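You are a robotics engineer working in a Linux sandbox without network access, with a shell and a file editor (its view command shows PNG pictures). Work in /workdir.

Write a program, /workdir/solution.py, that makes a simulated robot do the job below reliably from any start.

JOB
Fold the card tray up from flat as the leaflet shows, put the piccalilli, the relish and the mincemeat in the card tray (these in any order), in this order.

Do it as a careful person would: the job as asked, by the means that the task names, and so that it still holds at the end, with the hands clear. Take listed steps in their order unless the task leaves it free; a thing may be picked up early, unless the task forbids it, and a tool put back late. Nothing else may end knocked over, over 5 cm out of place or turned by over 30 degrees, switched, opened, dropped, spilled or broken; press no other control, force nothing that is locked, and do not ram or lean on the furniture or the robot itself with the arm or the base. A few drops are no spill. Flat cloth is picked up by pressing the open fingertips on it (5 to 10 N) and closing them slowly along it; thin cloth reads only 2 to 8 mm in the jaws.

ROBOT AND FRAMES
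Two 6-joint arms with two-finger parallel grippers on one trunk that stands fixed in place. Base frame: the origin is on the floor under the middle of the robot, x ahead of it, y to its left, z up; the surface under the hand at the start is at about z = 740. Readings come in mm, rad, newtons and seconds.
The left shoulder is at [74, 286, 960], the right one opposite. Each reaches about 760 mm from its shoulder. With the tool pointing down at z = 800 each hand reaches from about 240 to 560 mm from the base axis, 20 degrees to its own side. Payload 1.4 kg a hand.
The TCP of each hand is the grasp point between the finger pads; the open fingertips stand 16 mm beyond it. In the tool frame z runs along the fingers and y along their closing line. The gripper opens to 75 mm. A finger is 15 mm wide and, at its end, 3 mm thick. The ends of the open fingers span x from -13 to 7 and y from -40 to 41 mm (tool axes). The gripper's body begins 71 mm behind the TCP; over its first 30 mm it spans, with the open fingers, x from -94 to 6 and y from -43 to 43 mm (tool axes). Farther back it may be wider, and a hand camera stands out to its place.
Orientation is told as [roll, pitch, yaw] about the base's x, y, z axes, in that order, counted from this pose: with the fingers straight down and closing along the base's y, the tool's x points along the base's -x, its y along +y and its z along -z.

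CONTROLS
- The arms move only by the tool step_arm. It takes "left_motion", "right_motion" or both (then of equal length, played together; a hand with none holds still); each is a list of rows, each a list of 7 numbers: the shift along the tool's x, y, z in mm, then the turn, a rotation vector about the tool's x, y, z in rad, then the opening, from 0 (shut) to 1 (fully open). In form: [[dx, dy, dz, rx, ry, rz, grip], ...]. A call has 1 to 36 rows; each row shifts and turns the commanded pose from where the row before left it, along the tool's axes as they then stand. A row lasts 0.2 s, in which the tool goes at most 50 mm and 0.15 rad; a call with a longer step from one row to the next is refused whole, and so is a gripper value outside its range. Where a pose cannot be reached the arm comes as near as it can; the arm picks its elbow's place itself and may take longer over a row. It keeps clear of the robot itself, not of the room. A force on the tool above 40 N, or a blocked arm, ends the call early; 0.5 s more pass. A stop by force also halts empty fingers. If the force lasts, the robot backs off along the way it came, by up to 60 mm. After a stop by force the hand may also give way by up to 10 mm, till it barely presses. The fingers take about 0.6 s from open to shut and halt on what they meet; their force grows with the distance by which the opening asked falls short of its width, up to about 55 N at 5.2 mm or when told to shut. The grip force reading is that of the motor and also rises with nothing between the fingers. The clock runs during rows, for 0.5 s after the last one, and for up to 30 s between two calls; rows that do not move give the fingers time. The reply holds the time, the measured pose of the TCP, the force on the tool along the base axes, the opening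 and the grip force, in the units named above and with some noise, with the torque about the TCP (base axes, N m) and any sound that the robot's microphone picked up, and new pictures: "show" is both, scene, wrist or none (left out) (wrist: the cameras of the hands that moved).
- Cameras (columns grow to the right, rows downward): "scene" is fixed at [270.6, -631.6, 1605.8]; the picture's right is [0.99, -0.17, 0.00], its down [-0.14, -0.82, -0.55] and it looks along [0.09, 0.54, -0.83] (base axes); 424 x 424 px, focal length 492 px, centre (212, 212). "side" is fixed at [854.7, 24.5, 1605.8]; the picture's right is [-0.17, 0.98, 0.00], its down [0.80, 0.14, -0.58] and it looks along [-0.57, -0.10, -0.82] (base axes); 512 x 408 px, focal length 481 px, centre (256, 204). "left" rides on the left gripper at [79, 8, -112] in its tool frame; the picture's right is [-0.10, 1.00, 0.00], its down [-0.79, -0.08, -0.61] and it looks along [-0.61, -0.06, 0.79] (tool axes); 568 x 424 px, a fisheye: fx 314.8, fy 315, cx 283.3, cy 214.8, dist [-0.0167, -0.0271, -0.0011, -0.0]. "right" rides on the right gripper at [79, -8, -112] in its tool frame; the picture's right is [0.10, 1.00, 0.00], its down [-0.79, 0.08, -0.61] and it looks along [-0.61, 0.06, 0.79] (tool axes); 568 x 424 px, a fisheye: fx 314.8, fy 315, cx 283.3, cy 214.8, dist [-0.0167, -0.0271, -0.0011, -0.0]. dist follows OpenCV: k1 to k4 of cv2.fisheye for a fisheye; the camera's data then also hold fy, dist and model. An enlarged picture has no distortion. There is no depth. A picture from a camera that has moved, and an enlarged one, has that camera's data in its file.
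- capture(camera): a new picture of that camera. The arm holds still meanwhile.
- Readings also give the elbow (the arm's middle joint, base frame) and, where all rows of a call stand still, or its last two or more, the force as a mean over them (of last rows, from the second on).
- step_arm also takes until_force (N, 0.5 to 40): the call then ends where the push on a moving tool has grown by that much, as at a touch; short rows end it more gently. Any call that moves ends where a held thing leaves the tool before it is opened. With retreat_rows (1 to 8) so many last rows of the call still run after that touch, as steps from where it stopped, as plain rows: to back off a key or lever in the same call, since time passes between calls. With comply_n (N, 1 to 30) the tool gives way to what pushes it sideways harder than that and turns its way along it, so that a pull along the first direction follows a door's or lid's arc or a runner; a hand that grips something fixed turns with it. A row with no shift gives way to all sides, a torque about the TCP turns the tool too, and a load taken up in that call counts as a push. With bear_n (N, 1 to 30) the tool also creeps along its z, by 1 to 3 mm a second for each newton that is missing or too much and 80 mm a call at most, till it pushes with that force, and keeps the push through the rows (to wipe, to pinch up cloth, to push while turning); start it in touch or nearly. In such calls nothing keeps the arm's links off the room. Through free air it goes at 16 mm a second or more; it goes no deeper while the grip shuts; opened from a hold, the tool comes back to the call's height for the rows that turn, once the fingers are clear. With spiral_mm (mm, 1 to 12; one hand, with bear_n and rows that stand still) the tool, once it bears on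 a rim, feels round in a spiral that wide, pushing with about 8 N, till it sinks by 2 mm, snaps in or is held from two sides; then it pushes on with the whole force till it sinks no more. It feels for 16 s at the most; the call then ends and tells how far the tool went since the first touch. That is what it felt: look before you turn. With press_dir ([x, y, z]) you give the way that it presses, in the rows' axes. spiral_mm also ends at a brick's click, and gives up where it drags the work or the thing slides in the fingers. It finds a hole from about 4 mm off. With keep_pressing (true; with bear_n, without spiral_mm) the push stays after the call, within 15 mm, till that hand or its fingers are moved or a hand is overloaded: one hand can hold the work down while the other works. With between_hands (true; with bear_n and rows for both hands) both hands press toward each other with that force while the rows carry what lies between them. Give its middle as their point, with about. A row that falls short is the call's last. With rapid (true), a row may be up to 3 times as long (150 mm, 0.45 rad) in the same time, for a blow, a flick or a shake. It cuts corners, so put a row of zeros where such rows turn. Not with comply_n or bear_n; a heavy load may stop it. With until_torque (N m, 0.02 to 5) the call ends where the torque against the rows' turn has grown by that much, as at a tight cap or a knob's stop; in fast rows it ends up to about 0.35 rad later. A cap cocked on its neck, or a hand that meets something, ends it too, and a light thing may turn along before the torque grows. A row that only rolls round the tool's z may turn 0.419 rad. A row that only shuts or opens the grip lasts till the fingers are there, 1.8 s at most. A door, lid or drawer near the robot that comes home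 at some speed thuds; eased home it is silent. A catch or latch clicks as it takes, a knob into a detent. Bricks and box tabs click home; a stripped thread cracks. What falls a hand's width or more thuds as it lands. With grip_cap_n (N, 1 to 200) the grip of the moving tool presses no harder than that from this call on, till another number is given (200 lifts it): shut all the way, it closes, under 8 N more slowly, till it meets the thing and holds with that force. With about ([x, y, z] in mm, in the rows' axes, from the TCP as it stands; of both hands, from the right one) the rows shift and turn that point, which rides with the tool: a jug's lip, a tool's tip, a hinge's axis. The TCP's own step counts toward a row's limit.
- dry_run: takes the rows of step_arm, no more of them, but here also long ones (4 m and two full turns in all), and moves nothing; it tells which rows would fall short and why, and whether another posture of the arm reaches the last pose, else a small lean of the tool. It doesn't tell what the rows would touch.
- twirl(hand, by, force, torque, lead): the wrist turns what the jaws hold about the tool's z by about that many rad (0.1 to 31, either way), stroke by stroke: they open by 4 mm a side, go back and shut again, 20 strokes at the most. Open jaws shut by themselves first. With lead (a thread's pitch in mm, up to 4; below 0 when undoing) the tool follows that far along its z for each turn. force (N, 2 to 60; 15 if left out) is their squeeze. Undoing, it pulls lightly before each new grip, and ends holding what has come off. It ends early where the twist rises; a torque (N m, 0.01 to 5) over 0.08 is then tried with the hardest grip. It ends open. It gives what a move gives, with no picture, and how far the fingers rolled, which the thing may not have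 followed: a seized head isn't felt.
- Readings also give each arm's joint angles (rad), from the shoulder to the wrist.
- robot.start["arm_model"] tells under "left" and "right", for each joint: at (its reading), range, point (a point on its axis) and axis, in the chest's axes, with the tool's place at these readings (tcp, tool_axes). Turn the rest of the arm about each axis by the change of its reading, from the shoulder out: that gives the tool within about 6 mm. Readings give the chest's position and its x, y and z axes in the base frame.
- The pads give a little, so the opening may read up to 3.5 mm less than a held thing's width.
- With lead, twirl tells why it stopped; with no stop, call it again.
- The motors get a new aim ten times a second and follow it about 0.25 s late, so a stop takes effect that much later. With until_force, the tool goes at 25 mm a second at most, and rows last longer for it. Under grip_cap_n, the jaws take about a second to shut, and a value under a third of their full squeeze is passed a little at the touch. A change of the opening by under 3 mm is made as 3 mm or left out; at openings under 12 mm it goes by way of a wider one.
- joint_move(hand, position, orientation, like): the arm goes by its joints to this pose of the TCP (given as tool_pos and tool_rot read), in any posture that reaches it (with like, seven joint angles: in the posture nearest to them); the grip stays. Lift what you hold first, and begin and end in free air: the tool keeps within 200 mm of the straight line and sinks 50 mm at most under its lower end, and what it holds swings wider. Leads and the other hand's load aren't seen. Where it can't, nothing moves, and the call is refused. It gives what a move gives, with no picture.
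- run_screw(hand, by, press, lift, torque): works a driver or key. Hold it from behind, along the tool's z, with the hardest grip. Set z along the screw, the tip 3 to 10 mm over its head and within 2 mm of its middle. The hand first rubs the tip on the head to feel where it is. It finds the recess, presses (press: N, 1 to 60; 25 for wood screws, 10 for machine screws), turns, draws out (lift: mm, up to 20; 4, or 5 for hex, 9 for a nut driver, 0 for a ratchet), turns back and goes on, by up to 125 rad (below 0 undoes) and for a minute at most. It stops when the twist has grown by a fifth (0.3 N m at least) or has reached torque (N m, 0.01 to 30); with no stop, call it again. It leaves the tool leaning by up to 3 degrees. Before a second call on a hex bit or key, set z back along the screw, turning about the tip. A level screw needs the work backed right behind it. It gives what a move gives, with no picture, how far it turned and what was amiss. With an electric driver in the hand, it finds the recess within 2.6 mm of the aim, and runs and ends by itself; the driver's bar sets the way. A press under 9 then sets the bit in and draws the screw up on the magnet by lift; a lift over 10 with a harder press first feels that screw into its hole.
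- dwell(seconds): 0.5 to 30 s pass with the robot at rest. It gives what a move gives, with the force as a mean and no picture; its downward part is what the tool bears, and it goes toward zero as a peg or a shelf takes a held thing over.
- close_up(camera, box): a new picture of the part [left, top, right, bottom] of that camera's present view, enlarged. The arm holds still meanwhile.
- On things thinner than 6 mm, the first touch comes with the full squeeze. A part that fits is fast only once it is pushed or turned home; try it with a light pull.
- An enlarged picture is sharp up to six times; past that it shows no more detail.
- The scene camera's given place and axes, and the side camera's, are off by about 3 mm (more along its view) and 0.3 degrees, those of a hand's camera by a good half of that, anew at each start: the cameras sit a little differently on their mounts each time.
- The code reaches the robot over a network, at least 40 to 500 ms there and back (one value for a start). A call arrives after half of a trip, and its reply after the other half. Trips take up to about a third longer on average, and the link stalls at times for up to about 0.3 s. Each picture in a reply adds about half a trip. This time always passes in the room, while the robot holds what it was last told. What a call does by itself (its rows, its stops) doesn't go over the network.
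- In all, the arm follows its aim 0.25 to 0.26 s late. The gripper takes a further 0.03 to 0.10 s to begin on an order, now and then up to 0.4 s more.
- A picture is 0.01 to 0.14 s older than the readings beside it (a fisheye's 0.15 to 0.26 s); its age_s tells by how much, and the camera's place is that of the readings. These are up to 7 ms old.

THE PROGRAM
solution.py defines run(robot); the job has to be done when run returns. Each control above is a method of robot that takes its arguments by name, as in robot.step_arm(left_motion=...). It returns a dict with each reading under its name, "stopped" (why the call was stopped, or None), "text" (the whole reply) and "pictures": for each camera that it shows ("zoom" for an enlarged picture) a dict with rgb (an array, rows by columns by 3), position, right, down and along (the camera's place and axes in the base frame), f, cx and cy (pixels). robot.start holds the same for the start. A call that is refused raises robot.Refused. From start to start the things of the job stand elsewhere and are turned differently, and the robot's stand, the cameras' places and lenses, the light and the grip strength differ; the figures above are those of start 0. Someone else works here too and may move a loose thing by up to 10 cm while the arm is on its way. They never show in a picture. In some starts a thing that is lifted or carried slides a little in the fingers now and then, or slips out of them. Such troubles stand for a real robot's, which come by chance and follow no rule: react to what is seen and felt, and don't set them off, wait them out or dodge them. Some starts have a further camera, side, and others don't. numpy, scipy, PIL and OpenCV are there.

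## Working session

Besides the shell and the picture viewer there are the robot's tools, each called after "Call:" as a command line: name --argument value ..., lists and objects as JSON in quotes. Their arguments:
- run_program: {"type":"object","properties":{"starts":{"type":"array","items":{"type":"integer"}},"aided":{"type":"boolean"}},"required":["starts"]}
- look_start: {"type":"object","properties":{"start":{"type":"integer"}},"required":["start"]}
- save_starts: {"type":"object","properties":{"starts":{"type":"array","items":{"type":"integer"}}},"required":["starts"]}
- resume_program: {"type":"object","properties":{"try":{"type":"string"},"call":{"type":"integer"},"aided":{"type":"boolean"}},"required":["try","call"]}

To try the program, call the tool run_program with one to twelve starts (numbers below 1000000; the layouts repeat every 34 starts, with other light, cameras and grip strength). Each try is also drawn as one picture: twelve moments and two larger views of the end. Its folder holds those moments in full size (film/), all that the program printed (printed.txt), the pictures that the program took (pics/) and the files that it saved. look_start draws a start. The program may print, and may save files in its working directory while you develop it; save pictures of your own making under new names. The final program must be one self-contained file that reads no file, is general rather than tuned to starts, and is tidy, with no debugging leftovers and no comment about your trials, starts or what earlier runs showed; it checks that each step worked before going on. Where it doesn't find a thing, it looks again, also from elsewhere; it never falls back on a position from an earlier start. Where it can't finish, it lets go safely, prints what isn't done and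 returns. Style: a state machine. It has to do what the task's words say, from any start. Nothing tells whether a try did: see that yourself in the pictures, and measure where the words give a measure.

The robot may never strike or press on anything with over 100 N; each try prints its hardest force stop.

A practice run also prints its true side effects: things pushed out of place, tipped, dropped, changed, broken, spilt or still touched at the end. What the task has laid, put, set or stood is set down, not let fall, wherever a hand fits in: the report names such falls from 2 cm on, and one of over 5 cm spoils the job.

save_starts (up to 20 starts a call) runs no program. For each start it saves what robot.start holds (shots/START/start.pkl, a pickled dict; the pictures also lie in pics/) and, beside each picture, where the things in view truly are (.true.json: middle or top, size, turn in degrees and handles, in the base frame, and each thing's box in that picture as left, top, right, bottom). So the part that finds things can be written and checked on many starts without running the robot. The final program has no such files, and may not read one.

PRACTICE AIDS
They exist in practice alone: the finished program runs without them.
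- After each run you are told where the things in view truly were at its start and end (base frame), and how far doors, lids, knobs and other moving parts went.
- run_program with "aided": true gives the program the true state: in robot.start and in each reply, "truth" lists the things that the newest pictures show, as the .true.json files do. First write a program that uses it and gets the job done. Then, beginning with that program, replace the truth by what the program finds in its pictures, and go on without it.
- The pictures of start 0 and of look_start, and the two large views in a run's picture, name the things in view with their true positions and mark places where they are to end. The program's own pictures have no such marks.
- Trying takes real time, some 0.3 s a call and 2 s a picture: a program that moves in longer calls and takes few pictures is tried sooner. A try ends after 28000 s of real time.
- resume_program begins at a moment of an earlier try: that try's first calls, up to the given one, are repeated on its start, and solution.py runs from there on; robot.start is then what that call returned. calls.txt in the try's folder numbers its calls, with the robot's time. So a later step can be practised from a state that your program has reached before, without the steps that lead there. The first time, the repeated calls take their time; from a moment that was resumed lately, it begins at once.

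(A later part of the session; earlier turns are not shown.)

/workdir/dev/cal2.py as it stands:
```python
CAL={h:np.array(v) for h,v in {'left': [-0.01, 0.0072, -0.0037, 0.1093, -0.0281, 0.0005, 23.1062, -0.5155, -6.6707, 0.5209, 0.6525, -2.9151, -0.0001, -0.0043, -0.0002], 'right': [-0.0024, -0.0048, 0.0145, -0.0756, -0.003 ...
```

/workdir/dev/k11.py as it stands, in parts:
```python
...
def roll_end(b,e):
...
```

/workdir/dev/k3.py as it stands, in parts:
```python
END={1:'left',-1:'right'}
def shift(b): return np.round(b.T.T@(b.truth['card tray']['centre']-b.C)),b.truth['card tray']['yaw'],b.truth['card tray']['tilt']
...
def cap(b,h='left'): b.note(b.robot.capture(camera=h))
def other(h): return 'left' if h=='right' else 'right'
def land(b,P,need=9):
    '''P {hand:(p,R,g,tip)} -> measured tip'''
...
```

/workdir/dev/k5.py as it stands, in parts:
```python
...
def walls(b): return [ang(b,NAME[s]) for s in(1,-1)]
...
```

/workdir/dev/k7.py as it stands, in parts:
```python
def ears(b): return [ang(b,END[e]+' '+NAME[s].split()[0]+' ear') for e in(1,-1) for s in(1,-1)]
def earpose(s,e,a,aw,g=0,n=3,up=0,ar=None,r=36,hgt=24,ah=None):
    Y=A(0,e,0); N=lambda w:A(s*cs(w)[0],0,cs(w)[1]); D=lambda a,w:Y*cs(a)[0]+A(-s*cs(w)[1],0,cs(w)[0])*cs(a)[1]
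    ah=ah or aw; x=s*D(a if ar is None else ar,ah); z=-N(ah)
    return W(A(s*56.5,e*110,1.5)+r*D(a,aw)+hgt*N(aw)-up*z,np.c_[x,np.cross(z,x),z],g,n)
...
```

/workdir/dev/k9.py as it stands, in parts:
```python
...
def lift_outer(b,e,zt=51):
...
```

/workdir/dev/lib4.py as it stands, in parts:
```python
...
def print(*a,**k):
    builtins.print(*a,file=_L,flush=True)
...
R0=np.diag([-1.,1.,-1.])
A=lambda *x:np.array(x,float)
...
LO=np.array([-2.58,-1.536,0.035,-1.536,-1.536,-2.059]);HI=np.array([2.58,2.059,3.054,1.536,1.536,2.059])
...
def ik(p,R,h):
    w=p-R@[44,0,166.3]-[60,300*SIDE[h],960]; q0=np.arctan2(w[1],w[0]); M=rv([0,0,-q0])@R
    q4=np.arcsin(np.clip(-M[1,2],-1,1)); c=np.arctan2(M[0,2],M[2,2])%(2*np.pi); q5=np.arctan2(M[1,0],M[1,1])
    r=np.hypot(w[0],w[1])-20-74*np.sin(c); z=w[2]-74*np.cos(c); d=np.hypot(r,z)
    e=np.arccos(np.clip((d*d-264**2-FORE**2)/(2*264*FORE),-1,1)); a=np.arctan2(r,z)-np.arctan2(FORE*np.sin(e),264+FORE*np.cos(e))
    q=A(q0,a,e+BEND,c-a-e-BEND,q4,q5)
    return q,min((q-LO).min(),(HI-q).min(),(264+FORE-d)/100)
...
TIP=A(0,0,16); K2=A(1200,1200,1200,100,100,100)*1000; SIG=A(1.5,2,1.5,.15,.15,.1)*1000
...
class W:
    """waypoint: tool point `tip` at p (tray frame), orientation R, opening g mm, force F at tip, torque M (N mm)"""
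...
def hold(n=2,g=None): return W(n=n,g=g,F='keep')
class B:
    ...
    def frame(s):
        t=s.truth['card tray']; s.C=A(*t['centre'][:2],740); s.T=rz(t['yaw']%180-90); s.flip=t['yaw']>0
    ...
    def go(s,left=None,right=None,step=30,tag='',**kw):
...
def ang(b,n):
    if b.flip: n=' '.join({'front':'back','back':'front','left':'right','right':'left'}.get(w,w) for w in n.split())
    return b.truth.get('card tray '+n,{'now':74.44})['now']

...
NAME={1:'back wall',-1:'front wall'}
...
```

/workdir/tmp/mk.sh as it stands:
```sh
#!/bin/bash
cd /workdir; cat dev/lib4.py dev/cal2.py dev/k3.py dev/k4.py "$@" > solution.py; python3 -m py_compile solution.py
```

```bash
cd /workdir; for f in k5 k6 k7 k9 k11 e41 e43; do echo "#### $f"; cat dev/$f.py; done
```

```text
#### k5
YAW={'right':rz(90)@R0,'left':rz(-90)@R0}
def walls(b): return [ang(b,NAME[s]) for s in(1,-1)]
def wpose(h,s,a,hinge=None,Y=0,g=0,n=3,ov=30,F=None,M=0,xl=20,side=0):
    """pinch of long wall s at world angle a"""
    x,z=hinge or (s*56,1.5); c,sn=cs(a); r=48.5-ov
    return W((x+s*(r*c+side*sn),Y+SIDE[h]*(r-18.5)*np.tan(np.radians(xl)),z+r*sn-side*c),ry(s*(90-a))@rx(-SIDE[h]*xl)@YAW[h],g,n,None,F,(0,-s*M,0))
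def roll_up(b,N=10,h='left'):
    b.frame(); o=other(h); w=42; tip=A(1,-SIDE[h]*w/2,16); RH=ry(5)@rx(-20*SIDE[o])@YAW[o]; ht=A(7,0,16)
    def wk(x,z,ph,F=None,n=3): return W((x,0,z),ry(ph)@YAW[h],w,n,tip,None if F is None else (F[0],0,F[1]))
    def ho(z,F=None,n=3): return W((*p[:2],z),RH,0,n,ht,F)
    L=land(b,{h:((-113,0,0),ry(-6)@YAW[h],w,tip),o:((84,0,3),RH,0,ht)}); p,q=L[o],L[h]; z0=q[2]
    b.go(**{h:[wk(q[0],z0,-6,(0,-6),2),wk(-105,z0,-6,(N*.8,-6),5),hold()],o:[ho(p[2],(0,0,-21),2),ho(p[2],(-N*.5,0,-21),5),hold()]},tag='push')
    dx=b.now(h,tip)[0][0]+105
    if dx>12: raise SystemExit
    def arc(th,n=3,k=1):
        c,s=cs(th); n_=N*k*.85; t=min(2.2,th/15*2.2)*k
        return wk(56.5-161.5*c+dx,z0+161.5*s,np.interp(th,[0,20],[-6,0]),(n_*c+t*s,-n_*s+t*c),n)
    for ths in((2,5,10),(15,21,27),(35,44)):
        b.go(**{h:[arc(t) for t in ths]+[hold(1)]}); cap(b,h); a=walls(b); print('th',ths[-1],a,b.now(h,tip)[0],b.force(h),*shift(b))
        if a[0]<ths[-1]*.4-2: raise SystemExit
    b.go(**{h:[arc(32,k=.6),arc(20,k=.2),wk(-125+dx,55,0),hold(1)]}); cap(b,h); print('rel',walls(b),*shift(b))
    hinge=lambda t:(56.5+dx-113*cs(t)[0],1.5+113*cs(t)[1])
    b.go(**{h:[wpose(h,-1,48,hinge(15),g=75,ov=-10,side=12),wpose(h,-1,48,hinge(15),g=75,side=12),wpose(h,-1,48,hinge(17),n=6),hold(2)]},tag='pinch'); cap(b,h); print('pinch',walls(b),*shift(b))
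    b.go(**{h:[wpose(h,-1,a,hinge(t),F=(2.5*cs(t)[1],0,0)) for t,a in((30,52),(45,60),(60,68),(78,78))]+[hold(2)]},tag='roll'); cap(b,h); print('roll',walls(b),*shift(b)); b.zoom()
    b.go(**{h:[wpose(h,-1,a,hinge(t)) for t,a in((60,70),(42,62))]})
    b.go(**{o:[ho(p[2],None,2),W(p+[10,-10,40]),W(p+[20,-150,110])]})
    b.go(**{h:[wpose(h,-1,a,hinge(t),M=250) for t,a in((28,70),(14,85))]+[wpose(h,-1,105,hinge(0),M=300,F=(0,0,-4)),hold(1)]},tag='lay'); cap(b,h); print('lay',walls(b),*shift(b))
    b.go(**{h:[wpose(h,-1,65,hinge(0),n=6),wpose(h,-1,65,hinge(0),g=45),hold(2),wpose(h,-1,65,hinge(0),g=45,ov=-30),W((-80,200,140),YAW[h])]}); cap(b,h); print('rel',walls(b),*shift(b))
def overbend(b,s,top,h='right',dx=0):
    b.frame(); a=ang(b,NAME[s]); a1=max(a,72 if s>0 else 55); sd=40*np.sin(np.radians(a1-a))*.6
    b.go(**{h:[wpose(h,s,a1,g=55,ov=-50,side=sd),wpose(h,s,a1,g=55,ov=0,side=sd),wpose(h,s,a1,g=55,ov=32,side=sd),wpose(h,s,a1,n=6,ov=32),hold(2)]},tag='pinch'); cap(b,h); print('pinch',walls(b),*shift(b))
    b.go(**{h:[wpose(h,s,x,(s*56+dx,1.5),M=300,F=(0,0,-4),n=4) for x in(100,top)]+[hold(5)]},tag='over'); cap(b,h); print('over',walls(b),*shift(b)); b.zoom()
    b.go(**{h:[wpose(h,s,x,n=4) for x in(110,85)]+[wpose(h,s,85,g=45),hold(2),wpose(h,s,85,g=45,ov=-40)]}); cap(b,h); print('rel',walls(b),*shift(b))
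#### k6
def raise_end(b,e,H=11,top=125):
    b.frame(); h=END[e]; o=other(h); w=42; tip=A(1,e*w/2,16)
    def wk(u,z,ph,F=None,n=3): return W((0,e*u,z),rx(e*ph)@R0,w,n,tip,None if F is None else (0,e*F[0],F[1]))
    def ho(z,F=None,n=3): return W((*p[:2],z),R0,0,n,None,F)
    b.go(**{h:[W((0,e*200,110),R0,w)],o:[W((0,-e*95,110),R0,0)]})
    L=land(b,{h:((0,e*221,0),rx(-6*e)@R0,w,tip),o:((0,-e*95,3),R0,0,TIP)}); p,q=L[o],L[h]; z0=q[2]
    b.go(**{h:[wk(e*q[1],z0,-6,(0,-6),2),wk(214,z0,-6,(-H,-6),5),hold()],o:[ho(p[2],(0,0,-20),2),ho(p[2],(0,e*H*.5,-20),5),hold()]})
    du=e*b.now(h,tip)[0][1]-214.2
    if du<-12: print('missed',du); raise SystemExit
    def arc(th,n=2,k=1):
        c,s=cs(th); N=k*np.interp(th,[25,60],[H,7]); T=k*np.interp(th,[0,15,60],[1,1.5,2]); r=np.interp(th,[15,50],[50,46])
        return wk(214.2-r+r*c+du,z0+r*s,np.interp(th,[0,20,70],[-6,8,0]),(-N*c-T*s,-N*s+T*c),n)
    b.go(**{h:[arc(t,3) for t in(7,15,25,35,45)]+[arc(t) for t in(60,75,90,105,top)]+[hold(2)]}); cap(b,h); print('top',du,chain(b,e),b.now(h,tip)[0],b.force(h),*shift(b))
    b.go(**{h:[arc(105,k=.5),arc(85,k=0),wk(175+du,75,0),wk(200,110,0)],o:[hold(6),ho(p[2],None,2),ho(60),W((0,-e*200,130))]}); cap(b,h); print('rel',chain(b,e),*shift(b))
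def lean(e,th,lam=0): return rx(e*(th-90))@ry(lam)@R0
def raise_wall(b,s,e=1):
    b.frame(); h=END[e]; o=other(h); c=chain(b,e); th=sum(c); t=np.cumsum(c); H=A(113.3,1.5)+48*A(*cs(t[0]))+6.8*A(*cs(t[1]))
    rho,lam,aw,top=(-58,0,80,142) if s>0 else (28,-32,48,135)
    piv=A(-s*105,0,0)
    def hp(ov=30,g=0,r=0,n=3,th=th):
        p=H+(46.1-ov)*A(*cs(th)); P=A((30-ov)*np.tan(np.radians(lam)),e*p[0],p[1])
        return W(piv+ry(r)@(P-piv)+[0,0,2*(r!=0)],ry(r)@lean(e,th,lam),g,n)
    b.go(**{h:[hp(-40,36),hp(0,36),hp(30,36),hp(n=4),hold(2)]},tag='handle'); cap(b,h); print('handle',chain(b,e),*shift(b))
    hinge=lambda r:(-s*105+s*161.5*cs(abs(r))[0],1.5+161.5*cs(abs(r))[1]); Y=-e*15
    sd=30*np.sin(np.radians(aw-abs(rho)))
    wp=lambda *a,**k:wpose(o,s,*a,Y=Y,**k)
    b.go(**{h:[hp(r=rho*k/4) for k in(1,2,3,4)]+[hold(1)]},tag='roll')
    b.go(**{o:[wp(aw,hinge(rho),ov=-35,g=70,side=sd)]}); b.zoom(at=(0,0,60)); print('roll',chain(b,e),walls(b),*shift(b),'want',piv+ry(rho)@(A(0,0,1.5)-piv))
    b.go(**{o:[wp(aw,hinge(rho),g=70,side=sd),wp(aw,hinge(rho),n=6),hold(2)]},tag='pinch'); cap(b,h); print('pinch',walls(b),*shift(b))
    b.go(**{h:[hp(g=36,r=rho),hold(1),hp(-30,36,r=rho),W((0,e*260,170),R0)]})
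    b.go(**{o:[wp(aw+(95-aw)*k/4,hinge(rho*(1-k/4)),M=50*k) for k in(1,2,3,4)]+[wp(a,(s*56-(s<0)*15,1.5),M=220,F=(0,0,-4),n=4) for a in(115,top)]+[hold(5)]},tag='over'); cap(b,h); print('over',walls(b),*shift(b)); b.zoom()
    b.go(**{o:[wp(x,n=4) for x in(110,82)]+[wp(82,g=45),hold(2),wp(82,g=45,ov=-40),W((0,-e*200,150),YAW[o])]}); cap(b,h); print('rel',walls(b),chain(b,e),*shift(b))
#### k7
def ears(b): return [ang(b,END[e]+' '+NAME[s].split()[0]+' ear') for e in(1,-1) for s in(1,-1)]
def earpose(s,e,a,aw,g=0,n=3,up=0,ar=None,r=36,hgt=24,ah=None):
    Y=A(0,e,0); N=lambda w:A(s*cs(w)[0],0,cs(w)[1]); D=lambda a,w:Y*cs(a)[0]+A(-s*cs(w)[1],0,cs(w)[0])*cs(a)[1]
    ah=ah or aw; x=s*D(a if ar is None else ar,ah); z=-N(ah)
    return W(A(s*56.5,e*110,1.5)+r*D(a,aw)+hgt*N(aw)-up*z,np.c_[x,np.cross(z,x),z],g,n)
def fold_ears(b,e,top=155):
    b.frame(); h=END[e]; o=other(h)
    b.go(**{h:[W((0,e*200,130),R0,40)],o:[W((-10,-e*150,130),R0,0)]})
    p=land(b,{o:((-10,-e*143,3),R0,0,TIP)})[o]; b.go(**{o:[W(p,R0,0,2,None,(0,0,-14))]})
    for s in(1,-1):
        aw=ang(b,NAME[s]); ah=86 if s>0 else 82; P=lambda a,**k:earpose(s,e,a,**{'aw':ah,**k})
        b.go(**{h:[P(4,aw=aw,ah=ah,ar=28,g=40,up=60),P(4,aw=aw,ah=ah,ar=28,g=40),P(28,n=5),hold(2)]},tag='pinch'); cap(b,h); print('pinch',ears(b),walls(b),*shift(b))
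        b.go(**{h:[P(a,n=2) for a in np.linspace(28,top,9)[1:]]+[hold(3)]},tag='top'); cap(b,h); print('top',ears(b),walls(b),*shift(b))
        b.go(**{h:[P(a,n=2) for a in(130,115,100,85)]+[P(85,g=24),hold(1),P(85,g=24,up=60)]}); cap(b,h); print('rel',ears(b),walls(b),*shift(b))
    b.go(**{h:[W((0,e*200,140),R0)],o:[W(p,n=2),W(p+[0,0,90]),W((0,-e*200,140))]}); cap(b,h); print('done',ears(b),walls(b),*shift(b))
#### k9
def st(b,e,t,h='left'): cap(b,h); print(t,chain(b,e),ears(b)[:2] if e>0 else ears(b)[2:],walls(b),shift(b)[0])
def lift_outer(b,e,zt=51):
    b.frame(); h=END[e]; o=other(h); c=chain(b,e); th0=max(sum(c),58); RH=rx(18*e)@R0
    def hp(a,th,g=0,ov=30,n=3,F=None):
        p=A(113.3,1.5)+54.8*A(*cs(a))+(46.1-ov)*A(*cs(th)); return W((0,e*p[0],p[1]),lean(e,th),g,n,None,F)
    def tp(a,th,g=0,n=3,N=0,up=0):
        p=A(113.3,1.5)+48*A(*cs(a))+(2.5+up)*A(*cs(th)); return W((0,e*p[0],p[1]),lean(e,th),g,n,None,(0,e*N*cs(a)[1],-N*cs(a)[0]) if N else None)
    b.go(**{h:[W((0,e*230,130),R0,36)],o:[W((-10,-e*80,130),RH,0)]})
    p=land(b,{o:((-10,-e*45,3),RH,0,TIP)})[o]; b.go(**{o:[W(p,RH,0,2,None,(0,0,-20))],h:[hp(0,th0,36,-30),hp(0,th0,36),hp(0,th0,n=4),hold(2)]})
    b.go(**{h:[hp(a,th,F=(0,-e*2.5*cs(a)[1],2.5*cs(a)[0])) for a,th in((10,th0+10),(25,85),(45,95),(65,95),(80,92),(88,88))]+[hold(2)]},tag='lift'); st(b,e,'lift')
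    F=(0,-e*1.5,0)
    z=zt-3; b.go(**{h:[hp(88,88,9,F=F,n=1),hold(2),W((0,e*114.5,z),lean(e,88),9,5,None,F),hold(1)]},tag='slide')
    for i in range(3):
        d=b.now(h)[0][2]-zt
        if d<.7: break
        z-=d; b.go(**{h:[W((0,e*114.5,z),lean(e,88),9,2,None,F),hold(1)]},tag='slide')
    st(b,e,'slide')
    b.go(**{h:[W((0,e*114.5,zt),lean(e,88),9,1,None,F),hold(1,0),hold(2)]},tag='deep'); st(b,e,'deep')
    for L in(((75,95),(60,100)),((45,105),(30,108),(18,110))):
        b.go(**{h:[tp(a,th,N=5) for a,th in L]+[hold(2)]},tag='crease'); st(b,e,'crease')
    b.zoom(at=(0,e*130,30),half=120)
    b.go(**{h:[tp(40,110),tp(60,110,N=-2),tp(50,105),tp(50,105,40),hold(1),tp(50,105,40,up=70)]}); st(b,e,'rel')
def roll_end(b,e):
    h=END[e]; o=other(h)
    def ip(u,z,L,w,F=None,n=3): return W((0,e*u,z),rx(-e*L)@R0,w,n,A(0,-e*w/2,16),None if F is None else (0,e*F[0],F[1]))
    b.go(**{h:[ip(190,125,30,50),ip(190,62,30,50),ip(150,70,30,50,(-1.5,0)),ip(115,76,30,50,(-2,0)),ip(95,72,30,50,(-2,-1)),hold(1)]},tag='push'); st(b,e,'push')
    b.go(**{h:[ip(84,62,32,46,(-1,-2.5)),ip(82,51,30,43,(0,-3)),hold(1)]},tag='over'); st(b,e,'over')
    for u,z,L,w,F in((84,40,20,37,(1,-3)),(90,30,12,29,(1,-3)),(97,23,6,20,(1,-2)),(103,19,2,13,(0,-2))):
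        r=b.go(**{h:[ip(u,z,L,w,F),hold(1)]},tag='down'); st(b,e,'down')
    r=b.go(**{h:[W((0,e*110,18),R0,0,4),hold(3)]},tag='sq'); st(b,e,'sq'); b.zoom(at=(0,e*110,30),half=120)
    b.go(**{h:[W((0,e*110,18),R0,30,4),hold(1),W((0,e*110,90),R0,30,4)]}); st(b,e,'rel')
#### k11
def raise_end(b,e,H=12):
    b.frame(); h=END[e]; o=other(h); w=42; tip=A(1,e*w/2,16)
    def wk(u,z,ph,F=None,n=3): return W((0,e*u,z),rx(e*ph)@R0,w,n,tip,None if F is None else (0,e*F[0],F[1]))
    def ho(z,F=None,n=3): return W((*p[:2],z),R0,0,n,None,F)
    b.go(**{h:[W((0,e*200,110),R0,w)],o:[W((0,-e*95,110),R0,0)]})
    L=land(b,{h:((0,e*221,0),rx(-6*e)@R0,w,tip),o:((0,-e*95,3),R0,0,TIP)}); p,q=L[o],L[h]; z0=q[2]
    b.go(**{h:[wk(e*q[1],z0,-6,(0,-6),2),wk(214,z0,-6,(-H,-6),5),hold()],o:[ho(p[2],(0,0,-20),2),ho(p[2],(0,e*H*.8,-22),5),hold()]})
    du=e*b.now(h,tip)[0][1]-214.2
    if du<-12: print('missed',du); raise SystemExit
    def arc(th,n=2,k=1):
        c,s=cs(th); N=k*np.interp(th,[25,60],[H,7]); T=k*np.interp(th,[0,15,60],[1,1.5,2]); r=np.interp(th,[15,50],[50,47])
        return wk(214.2-r+r*c+du,z0+r*s,np.interp(th,[0,20,70],[-6,8,0]),(-N*c-T*s,-N*s+T*c),n)
    b.go(**{h:[arc(t,3) for t in(7,15,25,35,45)]+[arc(t) for t in(60,75,88)]+[hold(2)],o:[hold(6),ho(p[2],(0,e*5,-20),9),ho(p[2],(0,e*2,-20),6)]}); cap(b,o); cap(b,h); print('top',du,chain(b,e),b.now(h,tip)[0],b.force(h),*shift(b))
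    b.go(**{h:[wk(195+du,42,0),wk(222+du,42,0),wk(215,110,0)],o:[ho(p[2],(0,0,-18)),hold(3),ho(p[2],None,2),ho(60),W((0,-e*200,130))]}); cap(b,h); print('rel',chain(b,e),*shift(b))
def flap(e,a,th,g=0,ov=28,n=3,F=None,lam=0,L=51.5):
    p=A(113.3,1.5)+L*A(*cs(a))+(49.4-ov)*A(*cs(th)); return W((0,e*p[0],p[1]),lean(e,th,lam),g,n,None,F)
def pinch_flap(b,e,lam=0):
    h=END[e]; R=lean(e,50,lam); lo=lambda u,z,w,n=3:W((0,e*u,z),R,w,n,A(0,e*w/2,16))
    b.go(**{h:[lo(235,60,70),lo(232,9,70),lo(196,8,70),lo(192,10,30),flap(e,0,50,lam=lam),hold(2)]},tag='flap'); cap(b,h); print('flap',chain(b,e),*shift(b))
def raise_wall(b,s,e=1,goal=150):
    b.frame(); h=END[e]; o=other(h); th=60
    rho,lam,aw,top=(-58,0,80,135) if s>0 else (28,-32,48,133)
    piv=A(-s*105,0,0) if s>0 else A(57,0,0)
    def hp(ov=28,g=0,r=0,n=3,th=th):
        P=A(*flap(e,0,th,ov=ov).p)+[(28-ov)*np.tan(np.radians(lam)),0,0]
        return W(piv+ry(r)@(P-piv)+[0,0,2*(r!=0)],ry(r)@lean(e,th,lam),g,n)
    if s>0:
        pinch_flap(b,e); b.go(**{h:[hp(th=a) for a in(70,90,112)]+[hold(2)]+[hp(th=a) for a in(90,th)]}); cap(b,h); print('handle',chain(b,e),*shift(b))
    else: b.go(**{h:[hp(-40,36),hp(0,36),hp(28,36),hp(n=4),hold(2)]})
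    hinge=lambda r:(piv+ry(r)@(A(s*56.5,0,1.5)-piv))[[0,2]].tolist(); Y=-e*15
    sd=30*np.sin(np.radians(aw-abs(rho)))
    wp=lambda *a,**k:wpose(o,s,*a,Y=Y,**{'ov':26,**k})
    b.go(**{h:[hp(r=rho*k/4) for k in(1,2,3,4)]+[hold(1)]})
    b.go(**{o:[wp(aw,hinge(rho),ov=-35,g=70,side=sd),wp(aw,hinge(rho),g=70,side=sd),wp(aw,hinge(rho),n=6),hold(2)]},tag='pinch'); cap(b,h); print('pinch',walls(b),*shift(b))
    b.go(**{h:[hp(g=36,r=rho),hold(1),hp(-30,36,r=rho),W((0,e*260,170),R0)]})
    b.go(**{o:[wp(aw+(95-aw)*k/4,hinge(rho*(1-k/4)),M=50*k) for k in(1,2,3,4)]+[wp(a,M=220,F=(0,0,-4),n=4) for a in(115,top)]+[hold(2)]+[wp(x,n=3) for x in(110,80)]+[hold(1)]})
    t=b.now(o)[0]; dx=t[0]-s*(56.5+22.5*cs(80)[0]); cap(b,h); print('dx',dx,walls(b),shift(b))
    b.go(**{o:[wp(80,(s*56.5+dx,1.5),g=30,n=2),hold(1)]}); press_wall(b,s,o,dx,t[1],goal)
    b.go(**{o:[W((0,-e*200,150),YAW[o])]})
def press_wall(b,s,o,dx,Y,goal=150,an=0,xl=10,L=35):
    fy=s*SIDE[o]; R=lambda L:ry(-s*L)@rx(-SIDE[o]*xl)@YAW[o]
    ca,sa=cs(180-goal); w1=(1.5-4.5*ca+(56.5-an)*sa)/(cs(L)[1]*ca+cs(L)[0]*sa)
    def anchor(w,L,n=3,F=(0,-18),z=0,x=0): return W((s*(an+x)+dx,Y,3+4*cs(L)[1]+z),R(L),w,n,A(7,-fy*w/2,16),F and (-s*F[0],0,F[1]))
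    b.go(**{o:[anchor(75,3,3,None,16,14),anchor(75,3,2,None,9),anchor(75,4,3,None,-9),hold(1)]}); p=b.now(o,b.tip[o])[0]; print('landed',p,b.force(o),shift(b))
    b.go(**{o:[anchor(75,6,2),anchor(71,20,3,(2,-20)),anchor(61,30,3,(3,-20)),anchor(46,L,4,(3,-21)),hold(1)]},tag='a1'); cap(b,other(o)); print('a1',walls(b),*shift(b))
    b.go(**{o:[anchor(w1,L,6,(3,-23)),hold(4)]},tag='press'); b.robot.dwell(seconds=12); cap(b,other(o)); print('press',w1,walls(b),*shift(b)); b.zoom(half=160)
    b.go(**{o:[anchor(46,L),anchor(62,28),anchor(75,12),anchor(75,8,2,None,4),anchor(75,5,2,None,14,8),anchor(75,5,2,None,60,8)]}); cap(b,other(o)); print('rel',walls(b),*shift(b))
def roll_end(b,e):
    h=END[e]; o=other(h)
    def op(u,z,L,w,F=None,n=3): return W((0,e*u,z),rx(-e*L)@R0,w,n,A(0,e*w/2,16),None if F is None else (0,e*F[0],F[1]))
    b.go(**{h:[op(200,90,50,75),op(185,50,50,75),op(150,21,50,75),op(135,27,50,75,(-1.5,0)),op(122,37,48,75,(-2.5,0)),op(122,38,38,52,(-2,-1)),hold(1)]},tag='push'); st(b,e,'push')
    for u,z,L,w,F in((121,36,20,47,(-1,-3)),(120,32,5,39,(0,-3)),(118,24,0,27,(1,-3)),(117,19,0,16,(1,-2))):
        r=b.go(**{h:[op(u,z,L,w,F),hold(1)]},tag='down'); st(b,e,'down')
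    r=b.go(**{h:[W((0,e*110,18),R0,0,4),hold(3)]},tag='sq'); st(b,e,'sq'); b.zoom(at=(0,e*110,30),half=120)
    b.go(**{h:[W((0,e*110,18),R0,30,4),hold(1),W((0,e*110,90),R0,30,4)]}); st(b,e,'rel')
#### e41
def run(robot):
    b=B(robot,CAL,(3.1,3.4)); b.frame()
    b.go(left=[W((-40,220,130))],right=[W((40,-200,130))])
    raise_end(b,1); raise_end(b,-1); b.go(right=[W((0,-200,200),YAW['right'])],left=[W((0,220,150),R0)])
    raise_wall(b,1); raise_wall(b,-1); b.zoom()
#### e43
def run(robot):
    b=B(robot,CAL,(3.1,3.4)); b.frame(); o='right'
    for s in(1,-1):
        b.frame(); b.go(right=[W((s*50,-15,120),YAW[o],75)]); press_wall(b,s,o,0,-15)
    b.go(right=[W((0,-200,150),YAW[o])]); b.see('side')
    fold_ears(b,1); fold_ears(b,-1); lift_outer(b,1); roll_end(b,1)
```

View /workdir/start0/pics/000_scene.png

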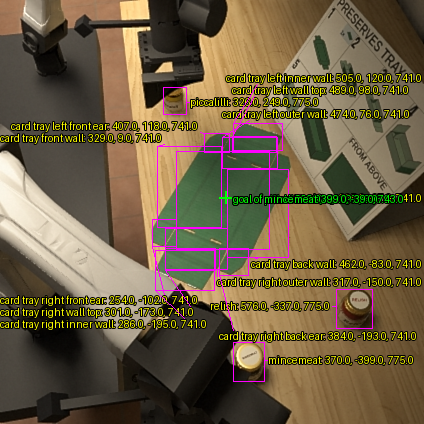

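```bash
cd /workdir; cat tmp/log.sh tmp/show.sh tmp/chk.py tmp/r7.py; cat dev/vis.py; cat dev/cal2.py; cat tmp/mkcal.py; ls runs/070_start2 runs/070_start2/pics | head -40
```

```text
#!/bin/bash
cd /workdir; d=$(ls -d runs/*|tail -1); echo $d; cut -c1-190 $d/log.txt|tail -${1:-60}; grep -A12 Traceback $d/printed.txt|tail -6; tail -1 $d/calls.txt|cut -c1-60
#!/bin/bash
# usage: show.sh [npics] [cols] [h]
d=$(ls -d /workdir/runs/* | tail -1); cd /workdir; echo $d
grep -v "^ [lr] p" $d/log.txt | cut -c1-170 | tail -${4:-70}; tail -5 $d/printed.txt
python3 tmp/tile.py tmp/a.png ${2:-4} ${3:-360} $(ls $d/pics/*.png | grep -v '/000_' | tail -${1:-12})
exec(open('/workdir/tmp/fitc.py').read().split("o=pickle")[0]+"def frames"+open('/workdir/tmp/fitc.py').read().split("def frames")[1].split("if __name__")[0])
CP=np.load('caps.npy'); CP[7:,7]+=8
RB=rz(90)@R0; LB=rz(-90)@R0; YAW={'right':RB,'left':LB}
def cmdpose(h,C,T,p,R,tip=TIP,F=(0,0,0)):
    P=C+T@A(*p); Q=T@R; q,m=ik(P-Q@tip,Q,h); F=T@A(*F); q=q+jac(q,h).T@np.r_[F,np.cross(Q@tip,F)]*(1/KQ+1/K2)
    return fk(q,h),np.degrees(min(m+.5 if m>0 else m,(q-LO).min(),(HI-q).min()))
def body(P,h):
    W=world([frames(*P,h)],CP); t=np.linspace(0,1,6)[:,None,None,None]; a,b=[W[0]+np.einsum('ncij,cj->nci',W[1],CP[:,k:k+3]) for k in(1,4)]; p=a+(b-a)*t
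    d=np.hypot(np.maximum(p[...,0]-136,0),np.maximum(p[...,2]-845,0))-CP[:,7]-25
    return d[:,:,3:].min()
def two(C,T,L,R):
    (pl,ml),(pr,mr)=cmdpose('left',C,T,*L),cmdpose('right',C,T,*R)
    if min(ml,mr)<-25: return '   unreach   '
    try: d=clear(world([frames(*pl,'left')],CP),world([frames(*pr,'right')],CP),CP,True)[0]
    except AssertionError: return '   unreach   '
    return '%3d m%2d,%2d b%3d'%(d.min(),ml,mr,min(body(pl,'left'),body(pr,'right')))
exec(open('/workdir/tmp/chk.py').read())
lean=lambda e,th,lam=0: rx(e*(th-90))@ry(lam)@R0
for xc,yc,yaw in((373,-50,70),(400,0,70),(400,-40,75),(400,0,80),(400,-40,80),(400,-40,90)):
    C=A(xc,yc,740);T=rz(yaw-90); o=[]
    o+=[two(C,T,((0,142,38),R0,A(1,21,16),(0,2,-7)),((0,-95,3),R0,TIP,(0,5,-20)))]
    for s,(rho,lam,aw) in((1,(-60,15,80)),(-1,(30,-15,48))):
        piv=A(-s*105,0,0); L=(piv+ry(rho)@(A(0,175,16)-piv),ry(rho)@lean(1,65,lam)); hx,hz=(-s*105+s*161.5*cs(abs(rho))[0],161.5*cs(abs(rho))[1])
        for r in(83,18): o+=[two(C,T,L,((hx+s*r*cs(aw)[0],-15-(r-18)*.36,hz+r*cs(aw)[1]),ry(s*(90-aw))@rx(20)@RB))]
    print(xc,yc,yaw,*[x+' |' for x in o])
from scipy import ndimage as ndi
from scipy.optimize import least_squares
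QUART=[(0,105),(110,105),(110,102.5),(137,101),(162,87),(162,64),(158,60),None,(161.3,58.3),(161.3,54),(214.2,51.3),(214.2,41),None,(214.2,19),(214.2,0)]
def outline(step=5):
    P=[];N=[]
    for su in(1,-1):
        for sv in(1,-1):
            for a,b in zip(QUART,QUART[1:]):
                if a is None or b is None: continue
                a=np.array(a,float);b=np.array(b,float);L=np.linalg.norm(b-a)
                if L<8: continue
                d=(b-a)/L;n=np.array([-d[1],d[0]])
                for t in np.linspace(3,L-3,int(L/step)):
                    P.append([*((a+d*t)*[su,sv]),1]);N.append([*(n*[su,sv]),0])
    return np.array(P),np.array(N)
OP,ON=outline()
def greenness(rgb):
    f=rgb.astype(np.float32)
    return (f[...,1]-f[...,0])/(f[...,1]+f[...,0]+12)
def camT(c,x,pivot=None):
    R=rv(x[3:]); p=np.array(c['position'],float); pv=p if pivot is None else pivot
    d=dict(c); d['position']=pv+R@(p-pv)+x[:3]
    for k in('right','down','along'): d[k]=R@np.array(c[k])
    return d
def samp(im,m): return ndi.map_coordinates(im,[m[...,1]-.5,m[...,0]-.5],order=1,cval=np.nan)
def edges(c,P,N,reach):
    f=c['rgb'].astype(np.float32); G=f[...,1]-f[...,0]; g=greenness(c['rgb'])
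    m=proj(P,c); t=proj(P+np.cross([0,0,1],N),c)-m; n=np.stack([t[:,1],-t[:,0]],1); n/=np.linalg.norm(n,axis=1)[:,None]
    n*=np.sign(((proj(P+N,c)-m)*n).sum(1))[:,None]
    s=np.arange(-reach-3,reach+3.01,.5); pts=m[:,None]+s[None,:,None]*n[:,None]
    v=samp(G,pts); w=samp(g,pts)
    d=v[:,2:-10]*0
    ok=(w[:,:-12]>.06)&(w[:,12:]<-.04)
    d=np.nan_to_num(v[:,4:-8]-v[:,8:-4])*ok
    k=d.argmax(1); i=np.arange(len(k)); good=(d[i,k]>3)&(k>0)&(k<d.shape[1]-1); k=np.clip(k,1,d.shape[1]-2)
    a,b,e=d[i,k-1],d[i,k],d[i,k+1]; off=s[6+k]+.5*np.clip(.5*(a-e)/(a-2*b+e-1e-6),-1,1)
    return m+off[:,None]*n,n,good
def pnp(c,centre,yaw,pivot,x0=None):
    P=OP@rz(yaw).T+centre; N=ON@rz(yaw).T; x=np.zeros(6) if x0 is None else x0
    for reach in(40,25,12,6,3,3):
        e,n,ok=edges(camT(c,x,pivot),P,N,reach)
        f=lambda x:np.r_[((proj(P[ok],camT(c,x,pivot))-e[ok])*n[ok]).sum(1),x[:3]/20,x[3:]/.1]
        x=least_squares(f,x,loss='cauchy',f_scale=max(.5,reach/6),x_scale=[1,1,1,.005,.005,.005]).x
    r=f(x)[:-6]
    return x,ok.sum(),np.median(np.abs(r))
CAL={h:np.array(v) for h,v in {'left': [-0.01, 0.0072, -0.0037, 0.1093, -0.0281, 0.0005, 23.1062, -0.5155, -6.6707, 0.5209, 0.6525, -2.9151, -0.0001, -0.0043, -0.0002], 'right': [-0.0024, -0.0048, 0.0145, -0.0756, -0.0034, 0.0028, -14.6687, -0.3514, -2.1094, 0.9548, -0.7604, -5.3515, -0.0013, -0.0019, 0.0002]}.items()}
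import sys
exec(open('tmp/p1.py').read().split("if __name__")[0])
def camof(h,th,p,R,c):
    P,Q=fk(ik(p,R,h)[0]+th[:6],h); P=P+th[6:9]; pc,M=mount(h); c=dict(c)
    c['position']=P+Q@(pc+th[9:12]); c['right'],c['down'],c['along']=(Q@rv(th[12:15])@M).T; return c
for run,st in(('006_start16',16),('006_start2',2)):
    truth,data=pickle.load(open(f'runs/{run}/cal.pkl','rb')); C,yaw=traypose(st); out={}
    for h in SIDE:
        D=[]
        for hh,r,c in data:
            if hh!=h: continue
            p,R=pose(r,h); c=camof(h,np.zeros(15),p,R,c); x,n,res=pnp(c,C,yaw,p)
            if res<.22 and n>84: D.append((p,R,camT(c,x,p)))
        pri=A(*[.05]*6,30,30,30,2,2,2,.003,.003,.003)
        def f(th):
            e=[]
            for p,R,c in D:
                d=camof(h,th,p,R,c); M=lambda c:np.array([c['right'],c['down'],c['along']]).T
                e+=[*(d['position']+150*d['along']-c['position']-150*c['along']),*(250*logr(M(d)@M(c).T))]
            return np.r_[e,th/pri]
        s=least_squares(f,np.zeros(15),x_scale=pri); out[h]=np.round(s.x,4).tolist(); print(np.sqrt((s.fun**2).mean()))
    open(f'dev/cal{st}.py','w').write('CAL={h:np.array(v) for h,v in '+str(out)+'.items()}\n')
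runs/070_start2:
calls.txt
film
film.png
log.txt
pics
printed.txt
solution.py

runs/070_start2/pics:
100_zoom.json
100_zoom.png
102_scene.json
102_scene.png
103_side.json
103_side.png
107_left.json
107_left.png
112_left.json
112_left.png
113_zoom.json
113_zoom.png
115_left.json
115_left.png
120_left.json
120_left.png
124_left.json
124_left.png
125_zoom.json
125_zoom.png
127_left.json
127_left.png
129_side.json
129_side.png
```

```bash
cd /workdir; cat > dev/k12.py <<'E'
def margin(b,h,ws):
    m=9
    for w in ws:
        Q=b.T@w.R; P=b.C+b.T@A(*w.p)-Q@(TIP if w.tip is None else A(*w.tip))
        q,mm=ik(P-b.th[h][6:9],Q,h); q=q-b.th[h][:6]; m=min(m,(q-LO).min(),(HI-q).min(),mm+.03)
    return m
def fold_ears(b,e,top=155):
    b.frame(); h=END[e]; o=other(h)
    b.go(**{h:[W((0,e*200,130),R0,40)],o:[W((-10,-e*150,130),R0,0)]})
    p=land(b,{o:((-10,-e*143,3),R0,0,TIP)})[o]; b.go(**{o:[W(p,R0,0,2,None,(0,0,-14))]})
    for s in(1,-1):
        aw=ang(b,NAME[s])
        for ah in (86,89,92,95,98,101):
            if margin(b,h,[earpose(s,e,a,aw,ah=ah,up=u) for a in(28,85,top) for u in(0,60)])>.03: break
        print('ah',ah); P=lambda a,**k:earpose(s,e,a,**{'aw':aw,'ah':ah,**k})
        b.go(**{h:[P(-3,ar=28,g=46,up=60),P(-3,ar=28,g=46),P(28,n=5),hold(2)]},tag='pinch'); cap(b,h); print('pinch',ears(b),walls(b),*shift(b))
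        b.go(**{h:[P(a,n=2) for a in np.linspace(28,top,9)[1:]]+[hold(3)]},tag='top'); cap(b,h); print('top',ears(b),walls(b),*shift(b))
        b.go(**{h:[P(a,n=2) for a in(130,115,100,85)]+[P(85,g=24),hold(1),P(85,g=24,up=60)]}); cap(b,h); print('rel',ears(b),walls(b),*shift(b))
    b.go(**{h:[W((0,e*200,140),R0)],o:[W(p,n=2),W(p+[0,0,90]),W((0,-e*200,140))]}); cap(b,h); print('done',ears(b),walls(b),*shift(b))
E
cat > dev/e44.py <<'E'
def run(robot):
    b=B(robot,CAL,(3.1,3.4)); b.frame()
    fold_ears(b,1); fold_ears(b,-1); lift_outer(b,1); roll_end(b,1)
E
tmp/mk.sh dev/k5.py dev/k6.py dev/k7.py dev/k9.py dev/k11.py dev/k12.py dev/e44.py; sed -n 97,135p runs/070_start2/calls.txt | cut -c1-70
```

```text
97 237.1 s capture
98 239.8 s step_arm
99 240.2 s capture
100 244.1 s step_arm
101 247.4 s step_arm
102 248.6 s step_arm
```

```bash
cd /workdir; head -3 runs/070_start2/calls.txt | cut -c1-100;  tail -34 runs/070_start2/calls.txt | cut -c1-60; tmp/log.sh 20
```

```text
1 4.3 s step_arm
2 8.3 s step_arm
3 10.4 s step_arm
69 167.2 s capture
70 167.7 s close_up
71 171.7 s step_arm
72 172.0 s capture
73 174.6 s step_arm
74 174.9 s close_up
75 176.4 s dwell
76 176.7 s capture
77 177.2 s capture
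78 179.6 s step_arm
79 182.5 s step_arm
80 186.0 s step_arm
81 186.3 s capture
82 189.4 s step_arm
83 202.2 s dwell
84 202.6 s capture
85 203.1 s close_up
86 207.1 s step_arm
87 207.4 s capture
88 209.3 s step_arm
89 212.1 s step_arm
90 215.5 s step_arm
91 215.9 s capture
92 218.9 s step_arm
93 231.8 s dwell
94 232.1 s capture
95 232.7 s close_up
96 236.7 s step_arm
97 237.1 s capture
98 239.8 s step_arm
99 240.2 s capture
100 244.1 s step_arm
101 247.4 s step_arm
102 248.6 s step_arm
runs/070_start2
landed [ -0.1 -15.5   3.2] [ -1.7  -0.5 -13.9] (array([0., 0., 1.]), 69.0, 0)
a1 r p [  0.2 -18.1   6.2] e [ 0.2 -3.1  0.9] ea [-0.4  0.3 -0.1] F [ -6.4  -0.3 -23.4] w 44.5 gf 0.0 
a1 [125.4, 80.3] [-1. -0.  1.] 69.0 0
press r p [  4.4 -17.    8. ] e [ 4.4 -2.   2.7] ea [-0.  -1.1 -0.3] F [ -9.   -1.5 -23.7] w 29.5 gf 5.2 
press 28.525503204050665 [146.5, 80.2] [-1.  1.  1.] 69.0 0
  ==  fw=80 bw=146 rfe=-6 rbe=-28 riw=40 rwt=1 lfe=-6 lbe=-28 liw=52 lwt=1 [-1.  1.  1.] 69.0 0
rel [87.5, 80.2] [-2.  0.  1.] 69.0 0
landed [ -3.1 -18.7   3.1] [  2.9   0.7 -15.7] (array([0., 0., 1.]), 69.0, 0)
a1 r p [ -7.8 -20.3   7.1] e [-7.8 -5.3  1.9] ea [-1.9  1.2 -0.1] F [  9.8   3.6 -22.9] w 44.5 gf 0.1 
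a1 [85.1, 124.5] [1. 0. 1.] 69.0 0
press r p [-10.6 -20.1   8.8] e [-10.6  -5.1   3.5] ea [-1.8  2.1 -0.3] F [  9.7   4.4 -26.6] w 29.5 gf 4.2 
press 28.525503204050665 [85.0, 146.4] [2. 1. 1.] 69.0 0
  ==  fw=146 bw=85 rfe=-28 rbe=-13 riw=40 rwt=1 lfe=-28 lbe=-13 liw=52 lwt=1 [2. 1. 1.] 69.0 0
rel [84.4, 87.4] [2. 1. 1.] 69.0 0
  ==  fw=87 bw=84 rfe=-13 rbe=-13 riw=40 rwt=1 lfe=-13 lbe=-13 liw=52 lwt=1 [2. 1. 1.] 69.0 0
land ('r', array([ -11.8, -144.5,    1.5]), 9, -15)
   LIMIT left [497.8  53.1 841.4] [-33.7  75.9  14.   87.5   2.5  48.7] -0.07
102 248.6 s step_arm
```

Call:
resume_program --try "070_start2" --call 99 --aided true

```text
start 2: the program ran to its end; ended at 391 s after 68 calls; force stops 0; side effects: fete tray is still touched; picture: runs/071_start2/film.png
truly, at the start (base frame, mm): card tray middle [433.0, -54.0, 741.0], turned 94.0 degrees; piccalilli middle [446.0, 307.0, 775.0], turned -116.0 degrees; card tray inside top [429.0, -54.0, 743.0], turned 94.0 degrees; relish middle [494.0, -391.0, 775.0], turned -99.0 degrees; mincemeat middle [315.0, -364.0, 775.0], turned -59.0 degrees; card tray right back ear middle [345.0, 75.0, 741.0], turned to -0.0 degrees (shut 90.0, open 0.0); card tray back wall middle [353.0, -60.0, 741.0], turned to -0.0 degrees (shut 90.0, open 0.0); card tray right outer wall middle [424.0, 83.0, 741.0], turned to 0.0 degrees (shut 90.0, open 0.0); card tray right wall top middle [422.0, 110.0, 741.0], turned to -0.0 degrees (shut 90.0, open 0.0); card tray right inner wall middle [420.0, 137.0, 741.0], turned to -0.0 degrees (shut 90.0, open 0.0); card tray left back ear middle [363.0, -194.0, 741.0], turned to 0.0 degrees (shut 90.0, open 0.0); card tray left inner wall middle [446.0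, -245.0, 741.0], turned to -0.0 degrees (shut 90.0, open 0.0); card tray right front ear middle [503.0, 85.0, 741.0], turned to 0.0 degrees (shut 90.0, open 0.0); card tray left wall top middle [445.0, -219.0, 741.0], turned to -0.0 degrees (shut 90.0, open 0.0); card tray left outer wall middle [443.0, -191.0, 741.0], turned to 0.0 degrees (shut 90.0, open 0.0); card tray front wall middle [514.0, -49.0, 741.0], turned to -0.0 degrees (shut 90.0, open 0.0)
truly, at the end (base frame, mm): card tray middle [384.0, -60.0, 741.0], turned 68.0 degrees; piccalilli middle [446.0, 307.0, 775.0], turned -116.0 degrees; card tray inside top [380.0, -58.0, 743.0], turned 68.0 degrees; relish middle [494.0, -391.0, 775.0], turned -99.0 degrees; mincemeat middle [315.0, -364.0, 775.0], turned -59.0 degrees; card tray right inner wall middle [430.0, 53.0, 795.0], turned to 62.4 degrees (shut 90.0, open 0.0); card tray left back ear middle [310.0, -151.0, 766.0], turned to 83.6 degrees (shut 90.0, open 0.0); card tray right wall top middle [439.0, 73.0, 782.0], turned to 42.0 degrees (shut 90.0, open 0.0); card tray back wall middle [330.0, -37.0, 766.0], turned to 85.0 degrees (shut 90.0, open 0.0); card tray left front ear middle [373.0, -178.0, 766.0], turned to 80.3 degrees (shut 90.0, open 0.0); card tray right back ear middle [395.0, 57.0, 766.0], turned to 83.8 degrees (shut 90.0, open 0.0); card tray right outer wall middle [433.0, 59.0, 760.0], turned to 51.1 degrees (shut 90.0, open 0.0); card tray right front ear middle [458.0, 31.0, 766.0], turned to 84.4 degrees (shut 90.0, open 0.0); card tray front wall middle [438.0, -82.0, 766.0], turned to 84.8 degrees (shut 90.0, open 0.0); card tray left outer wall middle [332.0, -187.0, 742.0], turned to 0.0 degrees (shut 90.0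, open 0.0); card tray left wall top middle [321.0, -212.0, 742.0], turned to 0.7 degrees (shut 90.0, open 0.0)
truly, parts that move: card tray right back ear turns from 90 (shut) to 0 (open) degrees: -0 at the start, -27.9 to 154.4 on the way, 83.8 at the end; card tray back wall turns from 90 (shut) to 0 (open) degrees: -0 at the start, -0 to 146.4 on the way, 85 at the end; card tray right outer wall turns from 90 (shut) to 0 (open) degrees: 0 at the start, 0 to 90.1 on the way, 51.1 at the end; card tray right wall top turns from 90 (shut) to 0 (open) degrees: -0 at the start, -2.1 to 76.7 on the way, 42 at the end; card tray right inner wall turns from 90 (shut) to 0 (open) degrees: -0 at the start, -0 to 112.1 on the way, 62.4 at the end; card tray left back ear turns from 90 (shut) to 0 (open) degrees: 0 at the start, -27.9 to 154.6 on the way, 83.6 at the end; card tray left inner wall turns from 90 (shut) to 0 (open) degrees: -0 at the start, -0 to 39.8 on the way, 39.7 at the end; card tray right front ear turns from 90 (shut) to 0 (open) degrees: 0 at the start, -27.9 to 155.4 on the way, 84.4 at the end
```

```bash
cd /workdir; tmp/log.sh 70
```

```text
runs/071_start2
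land ('r', array([ -10. , -143.9,    1.6]), 9, -17)
ah 89
pinch l p [ 55.2 139.9  34. ] e [ 8.5 -1.8  4.8] ea [-0.4 -1.9 -0.9] F [-7.4  2.2 -7.9] w 2.2 gf 24.9 
pinch [28.8, -13.3, -13.3, -13.3] [88.9, 87.4] [ 4. -0.  1.] 67.0 0
top l p [52.1 70.8 33.2] e [ 3.8 -6.6  4.5] ea [-1.5 -1.1 -0.9] F [-4.2  1.3 -4.7] w 2.2 gf 25.1 
top [155.4, -13.3, -13.2, -13.3] [89.9, 87.4] [ 4. -0.  1.] 67.0 0
rel [84.4, -13.2, -13.2, -13.2] [87.6, 87.4] [ 4. -0.  1.] 67.0 0
ah 86
pinch l p [-47.4 141.8  25.4] e [-6.7  0.  -0.8] ea [-0.3  1.2 -0.5] F [ 5.1 -0.5 -2.2] w 2.0 gf 52.6 
pinch [84.3, 28.1, -13.2, -13.2] [87.6, 85.5] [-1.  2.  2.] 69.0 0
top l p [-40.5  77.1  26.7] e [ 1.9 -0.2  0.5] ea [ 0.2 -0.5  0.7] F [-3.4  1.8 -3. ] w 2.0 gf 53.3 
top [84.3, 154.4, -13.2, -13.2] [87.6, 85.6] [-1.  2.  1.] 69.0 0
rel [84.3, 83.8, -13.2, -13.2] [87.6, 85.7] [-1.  2.  1.] 69.0 0
done [84.3, 83.8, -13.2, -13.2] [87.5, 85.7] [-1.  2.  2.] 69.0 0
land ('l', array([-13.1, 144.6,   2.9]), 9, -14)
ah 86
pinch r p [  46.9 -140.2   25.9] e [ 6.3  1.6 -0.3] ea [ 0.8 -1.4  0.8] F [-4.8 -2.1  0.4] w 2.0 gf 52.8 
pinch [84.3, 83.8, 28.4, -13.2] [85.8, 85.7] [ 2. -0.  2.] 70.0 0
top r p [ 33.6 -80.3  25.7] e [-8.7 -2.9 -0.4] ea [-0.1  0.6  6.4] F [-0.3 -1.6  2. ] w 2.5 gf 53.2 
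top [84.3, 83.8, 146.1, -13.2] [83.8, 85.7] [-4. -1.  2.] 68.0 0
rel [84.3, 83.8, 80.4, -13.2] [83.3, 85.7] [-2. -2.  1.] 68.0 0
ah 86
pinch r p [ -50.7 -148.2   26.2] e [-9.3 -6.4 -0.5] ea [-1.2  1.7  1.2] F [ 4.2  1.6 -1.8] w 2.0 gf 53.3 
pinch [84.3, 83.8, 80.3, 30.6] [83.3, 86.0] [-4. -3.  2.] 67.0 0
top r p [-47.7 -76.4  27.2] e [-4.6  1.   0.6] ea [ 0.3  0.5 -1.5] F [ 2.5  1.  -2.6] w 2.0 gf 53.3 
top [84.3, 83.8, 80.3, 154.6] [83.3, 85.7] [-3. -2.  1.] 68.0 0
rel [84.3, 83.8, 80.3, 83.6] [83.3, 86.9] [-3. -2.  2.] 68.0 0
done [84.3, 83.8, 80.3, 83.6] [83.3, 86.9] [-4. -3.  2.] 68.0 0
land ('r', array([-10.9, -46.7,   2. ]), 9, -15)
lift l p [  3.4 119.6  72.6] e [3.4 3.8 0.2] ea [ 1.2 -1.1 -0.4] F [-4.4 -3.7 -3.9] w 2.0 gf 53.2 
lift [81.2, -2.1, 10.4] [87.9, 88.3] [83.3, 85.9] [1. 0. 1.]
slide l p [ -4.5 118.9  49.3] e [-4.5  4.4  1.3] ea [ 1.   0.6 -0.6] F [ 2.8 -3.7 -2. ] w 8.5 gf 1.4 
slide [79.7, -1.2, 19.8] [87.6, 88.0] [83.3, 85.9] [1. 0. 1.]
deep l p [ -7.1 117.6  49.9] e [-7.1  3.1 -1.1] ea [ 0.8  1.2 -0.5] F [ 6.  -3.9 -0.3] w 2.2 gf 53.2 
deep [84.4, 0.8, 4.4] [88.5, 88.7] [83.3, 85.9] [1. 0. 1.]
crease l p [ -5.9 141.   42.9] e [-5.9  4.1 -2.7] ea [ 0.7  1.  -0.3] F [4.1 2.8 0.6] w 2.5 gf 52.8 
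crease [57.4, 38.4, 5.9] [84.4, 84.5] [83.3, 85.9] [1. 0. 1.]
crease l p [ -5.1 158.4  21.4] e [-5.1  0.3  2.7] ea [-0.5  1.2 -0.5] F [ 5.   1.1 -8.3] w 2.8 gf 53.1 
crease [22.4, 76.1, 13.4] [84.4, 83.8] [83.3, 85.9] [1. 0. 1.]
  ==  fw=86 bw=83 rfe=84 rbe=80 riw=40 rwt=1 lfe=84 lbe=84 liw=13 low=22 lwt=77 [1. 0. 1.] 68.0 0
rel [45.1, 40.6, 22.2] [84.4, 83.8] [83.3, 85.8] [1. 0. 1.]
push l p [ -3.4 119.7  35.9] e [-3.4 -2.3 -2.1] ea [-0.7  0.3 -0.5] F [-0.3 -1.2  1.9] w 51.5 gf 0.3 
push [80.4, 42.9, 37.0] [87.7, 88.0] [83.3, 85.1] [1. 0. 1.]
down l p [ -1.6 120.1  31.7] e [-1.6 -0.9 -4.3] ea [-0.2 -0.2 -0.7] F [-2.3 -0.1  1.2] w 48.5 gf 0.2 
down [76.8, 56.6, 54.8] [87.0, 87.4] [83.3, 85.1] [1. 0. 1.]
down l p [ -7.8 120.1  30.6] e [-7.8  0.1 -1.4] ea [ 0.   1.1 -0.6] F [ 6.2 -0.7 -2.2] w 39.0 gf 1.1 
down [81.4, 60.2, 69.5] [88.1, 88.2] [84.6, 85.1] [1. 0. 1.]
down l p [ -3.8 119.   22.3] e [-3.8  1.  -1.7] ea [ 0.2  0.4 -0.4] F [ 1.1  0.2 -2.7] w 28.0 gf 0.2 
down [87.0, 70.6, 81.5] [89.0, 89.1] [84.8, 85.1] [1. 0. 1.]
down l p [ -1.3 115.7  18.9] e [-1.3 -1.3 -0.1] ea [ 0.2 -0.2 -0.2] F [-1.6  2.8 -3.2] w 15.8 gf 0.9 
down [88.8, 75.9, 93.8] [89.3, 89.3] [84.8, 85.1] [1. 0. 1.]
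sq l p [ -1.6 109.9  18.8] e [-1.6 -0.1  0.8] ea [ 0.1  0.2 -0.3] F [-1.5  0.7 -2.3] w 8.5 gf 35.0 
sq [90.1, 67.9, 112.1] [89.6, 89.6] [84.8, 85.0] [1. 0. 1.]
  ==  fw=85 bw=85 rfe=84 rbe=80 riw=40 rwt=1 lfe=90 lbe=90 liw=112 low=90 lwt=68 [1. 0. 1.] 68.0 0
rel [51.1, 42.0, 62.4] [84.4, 83.8] [84.8, 85.0] [1. 0. 1.]
167 390.3 s capture
```

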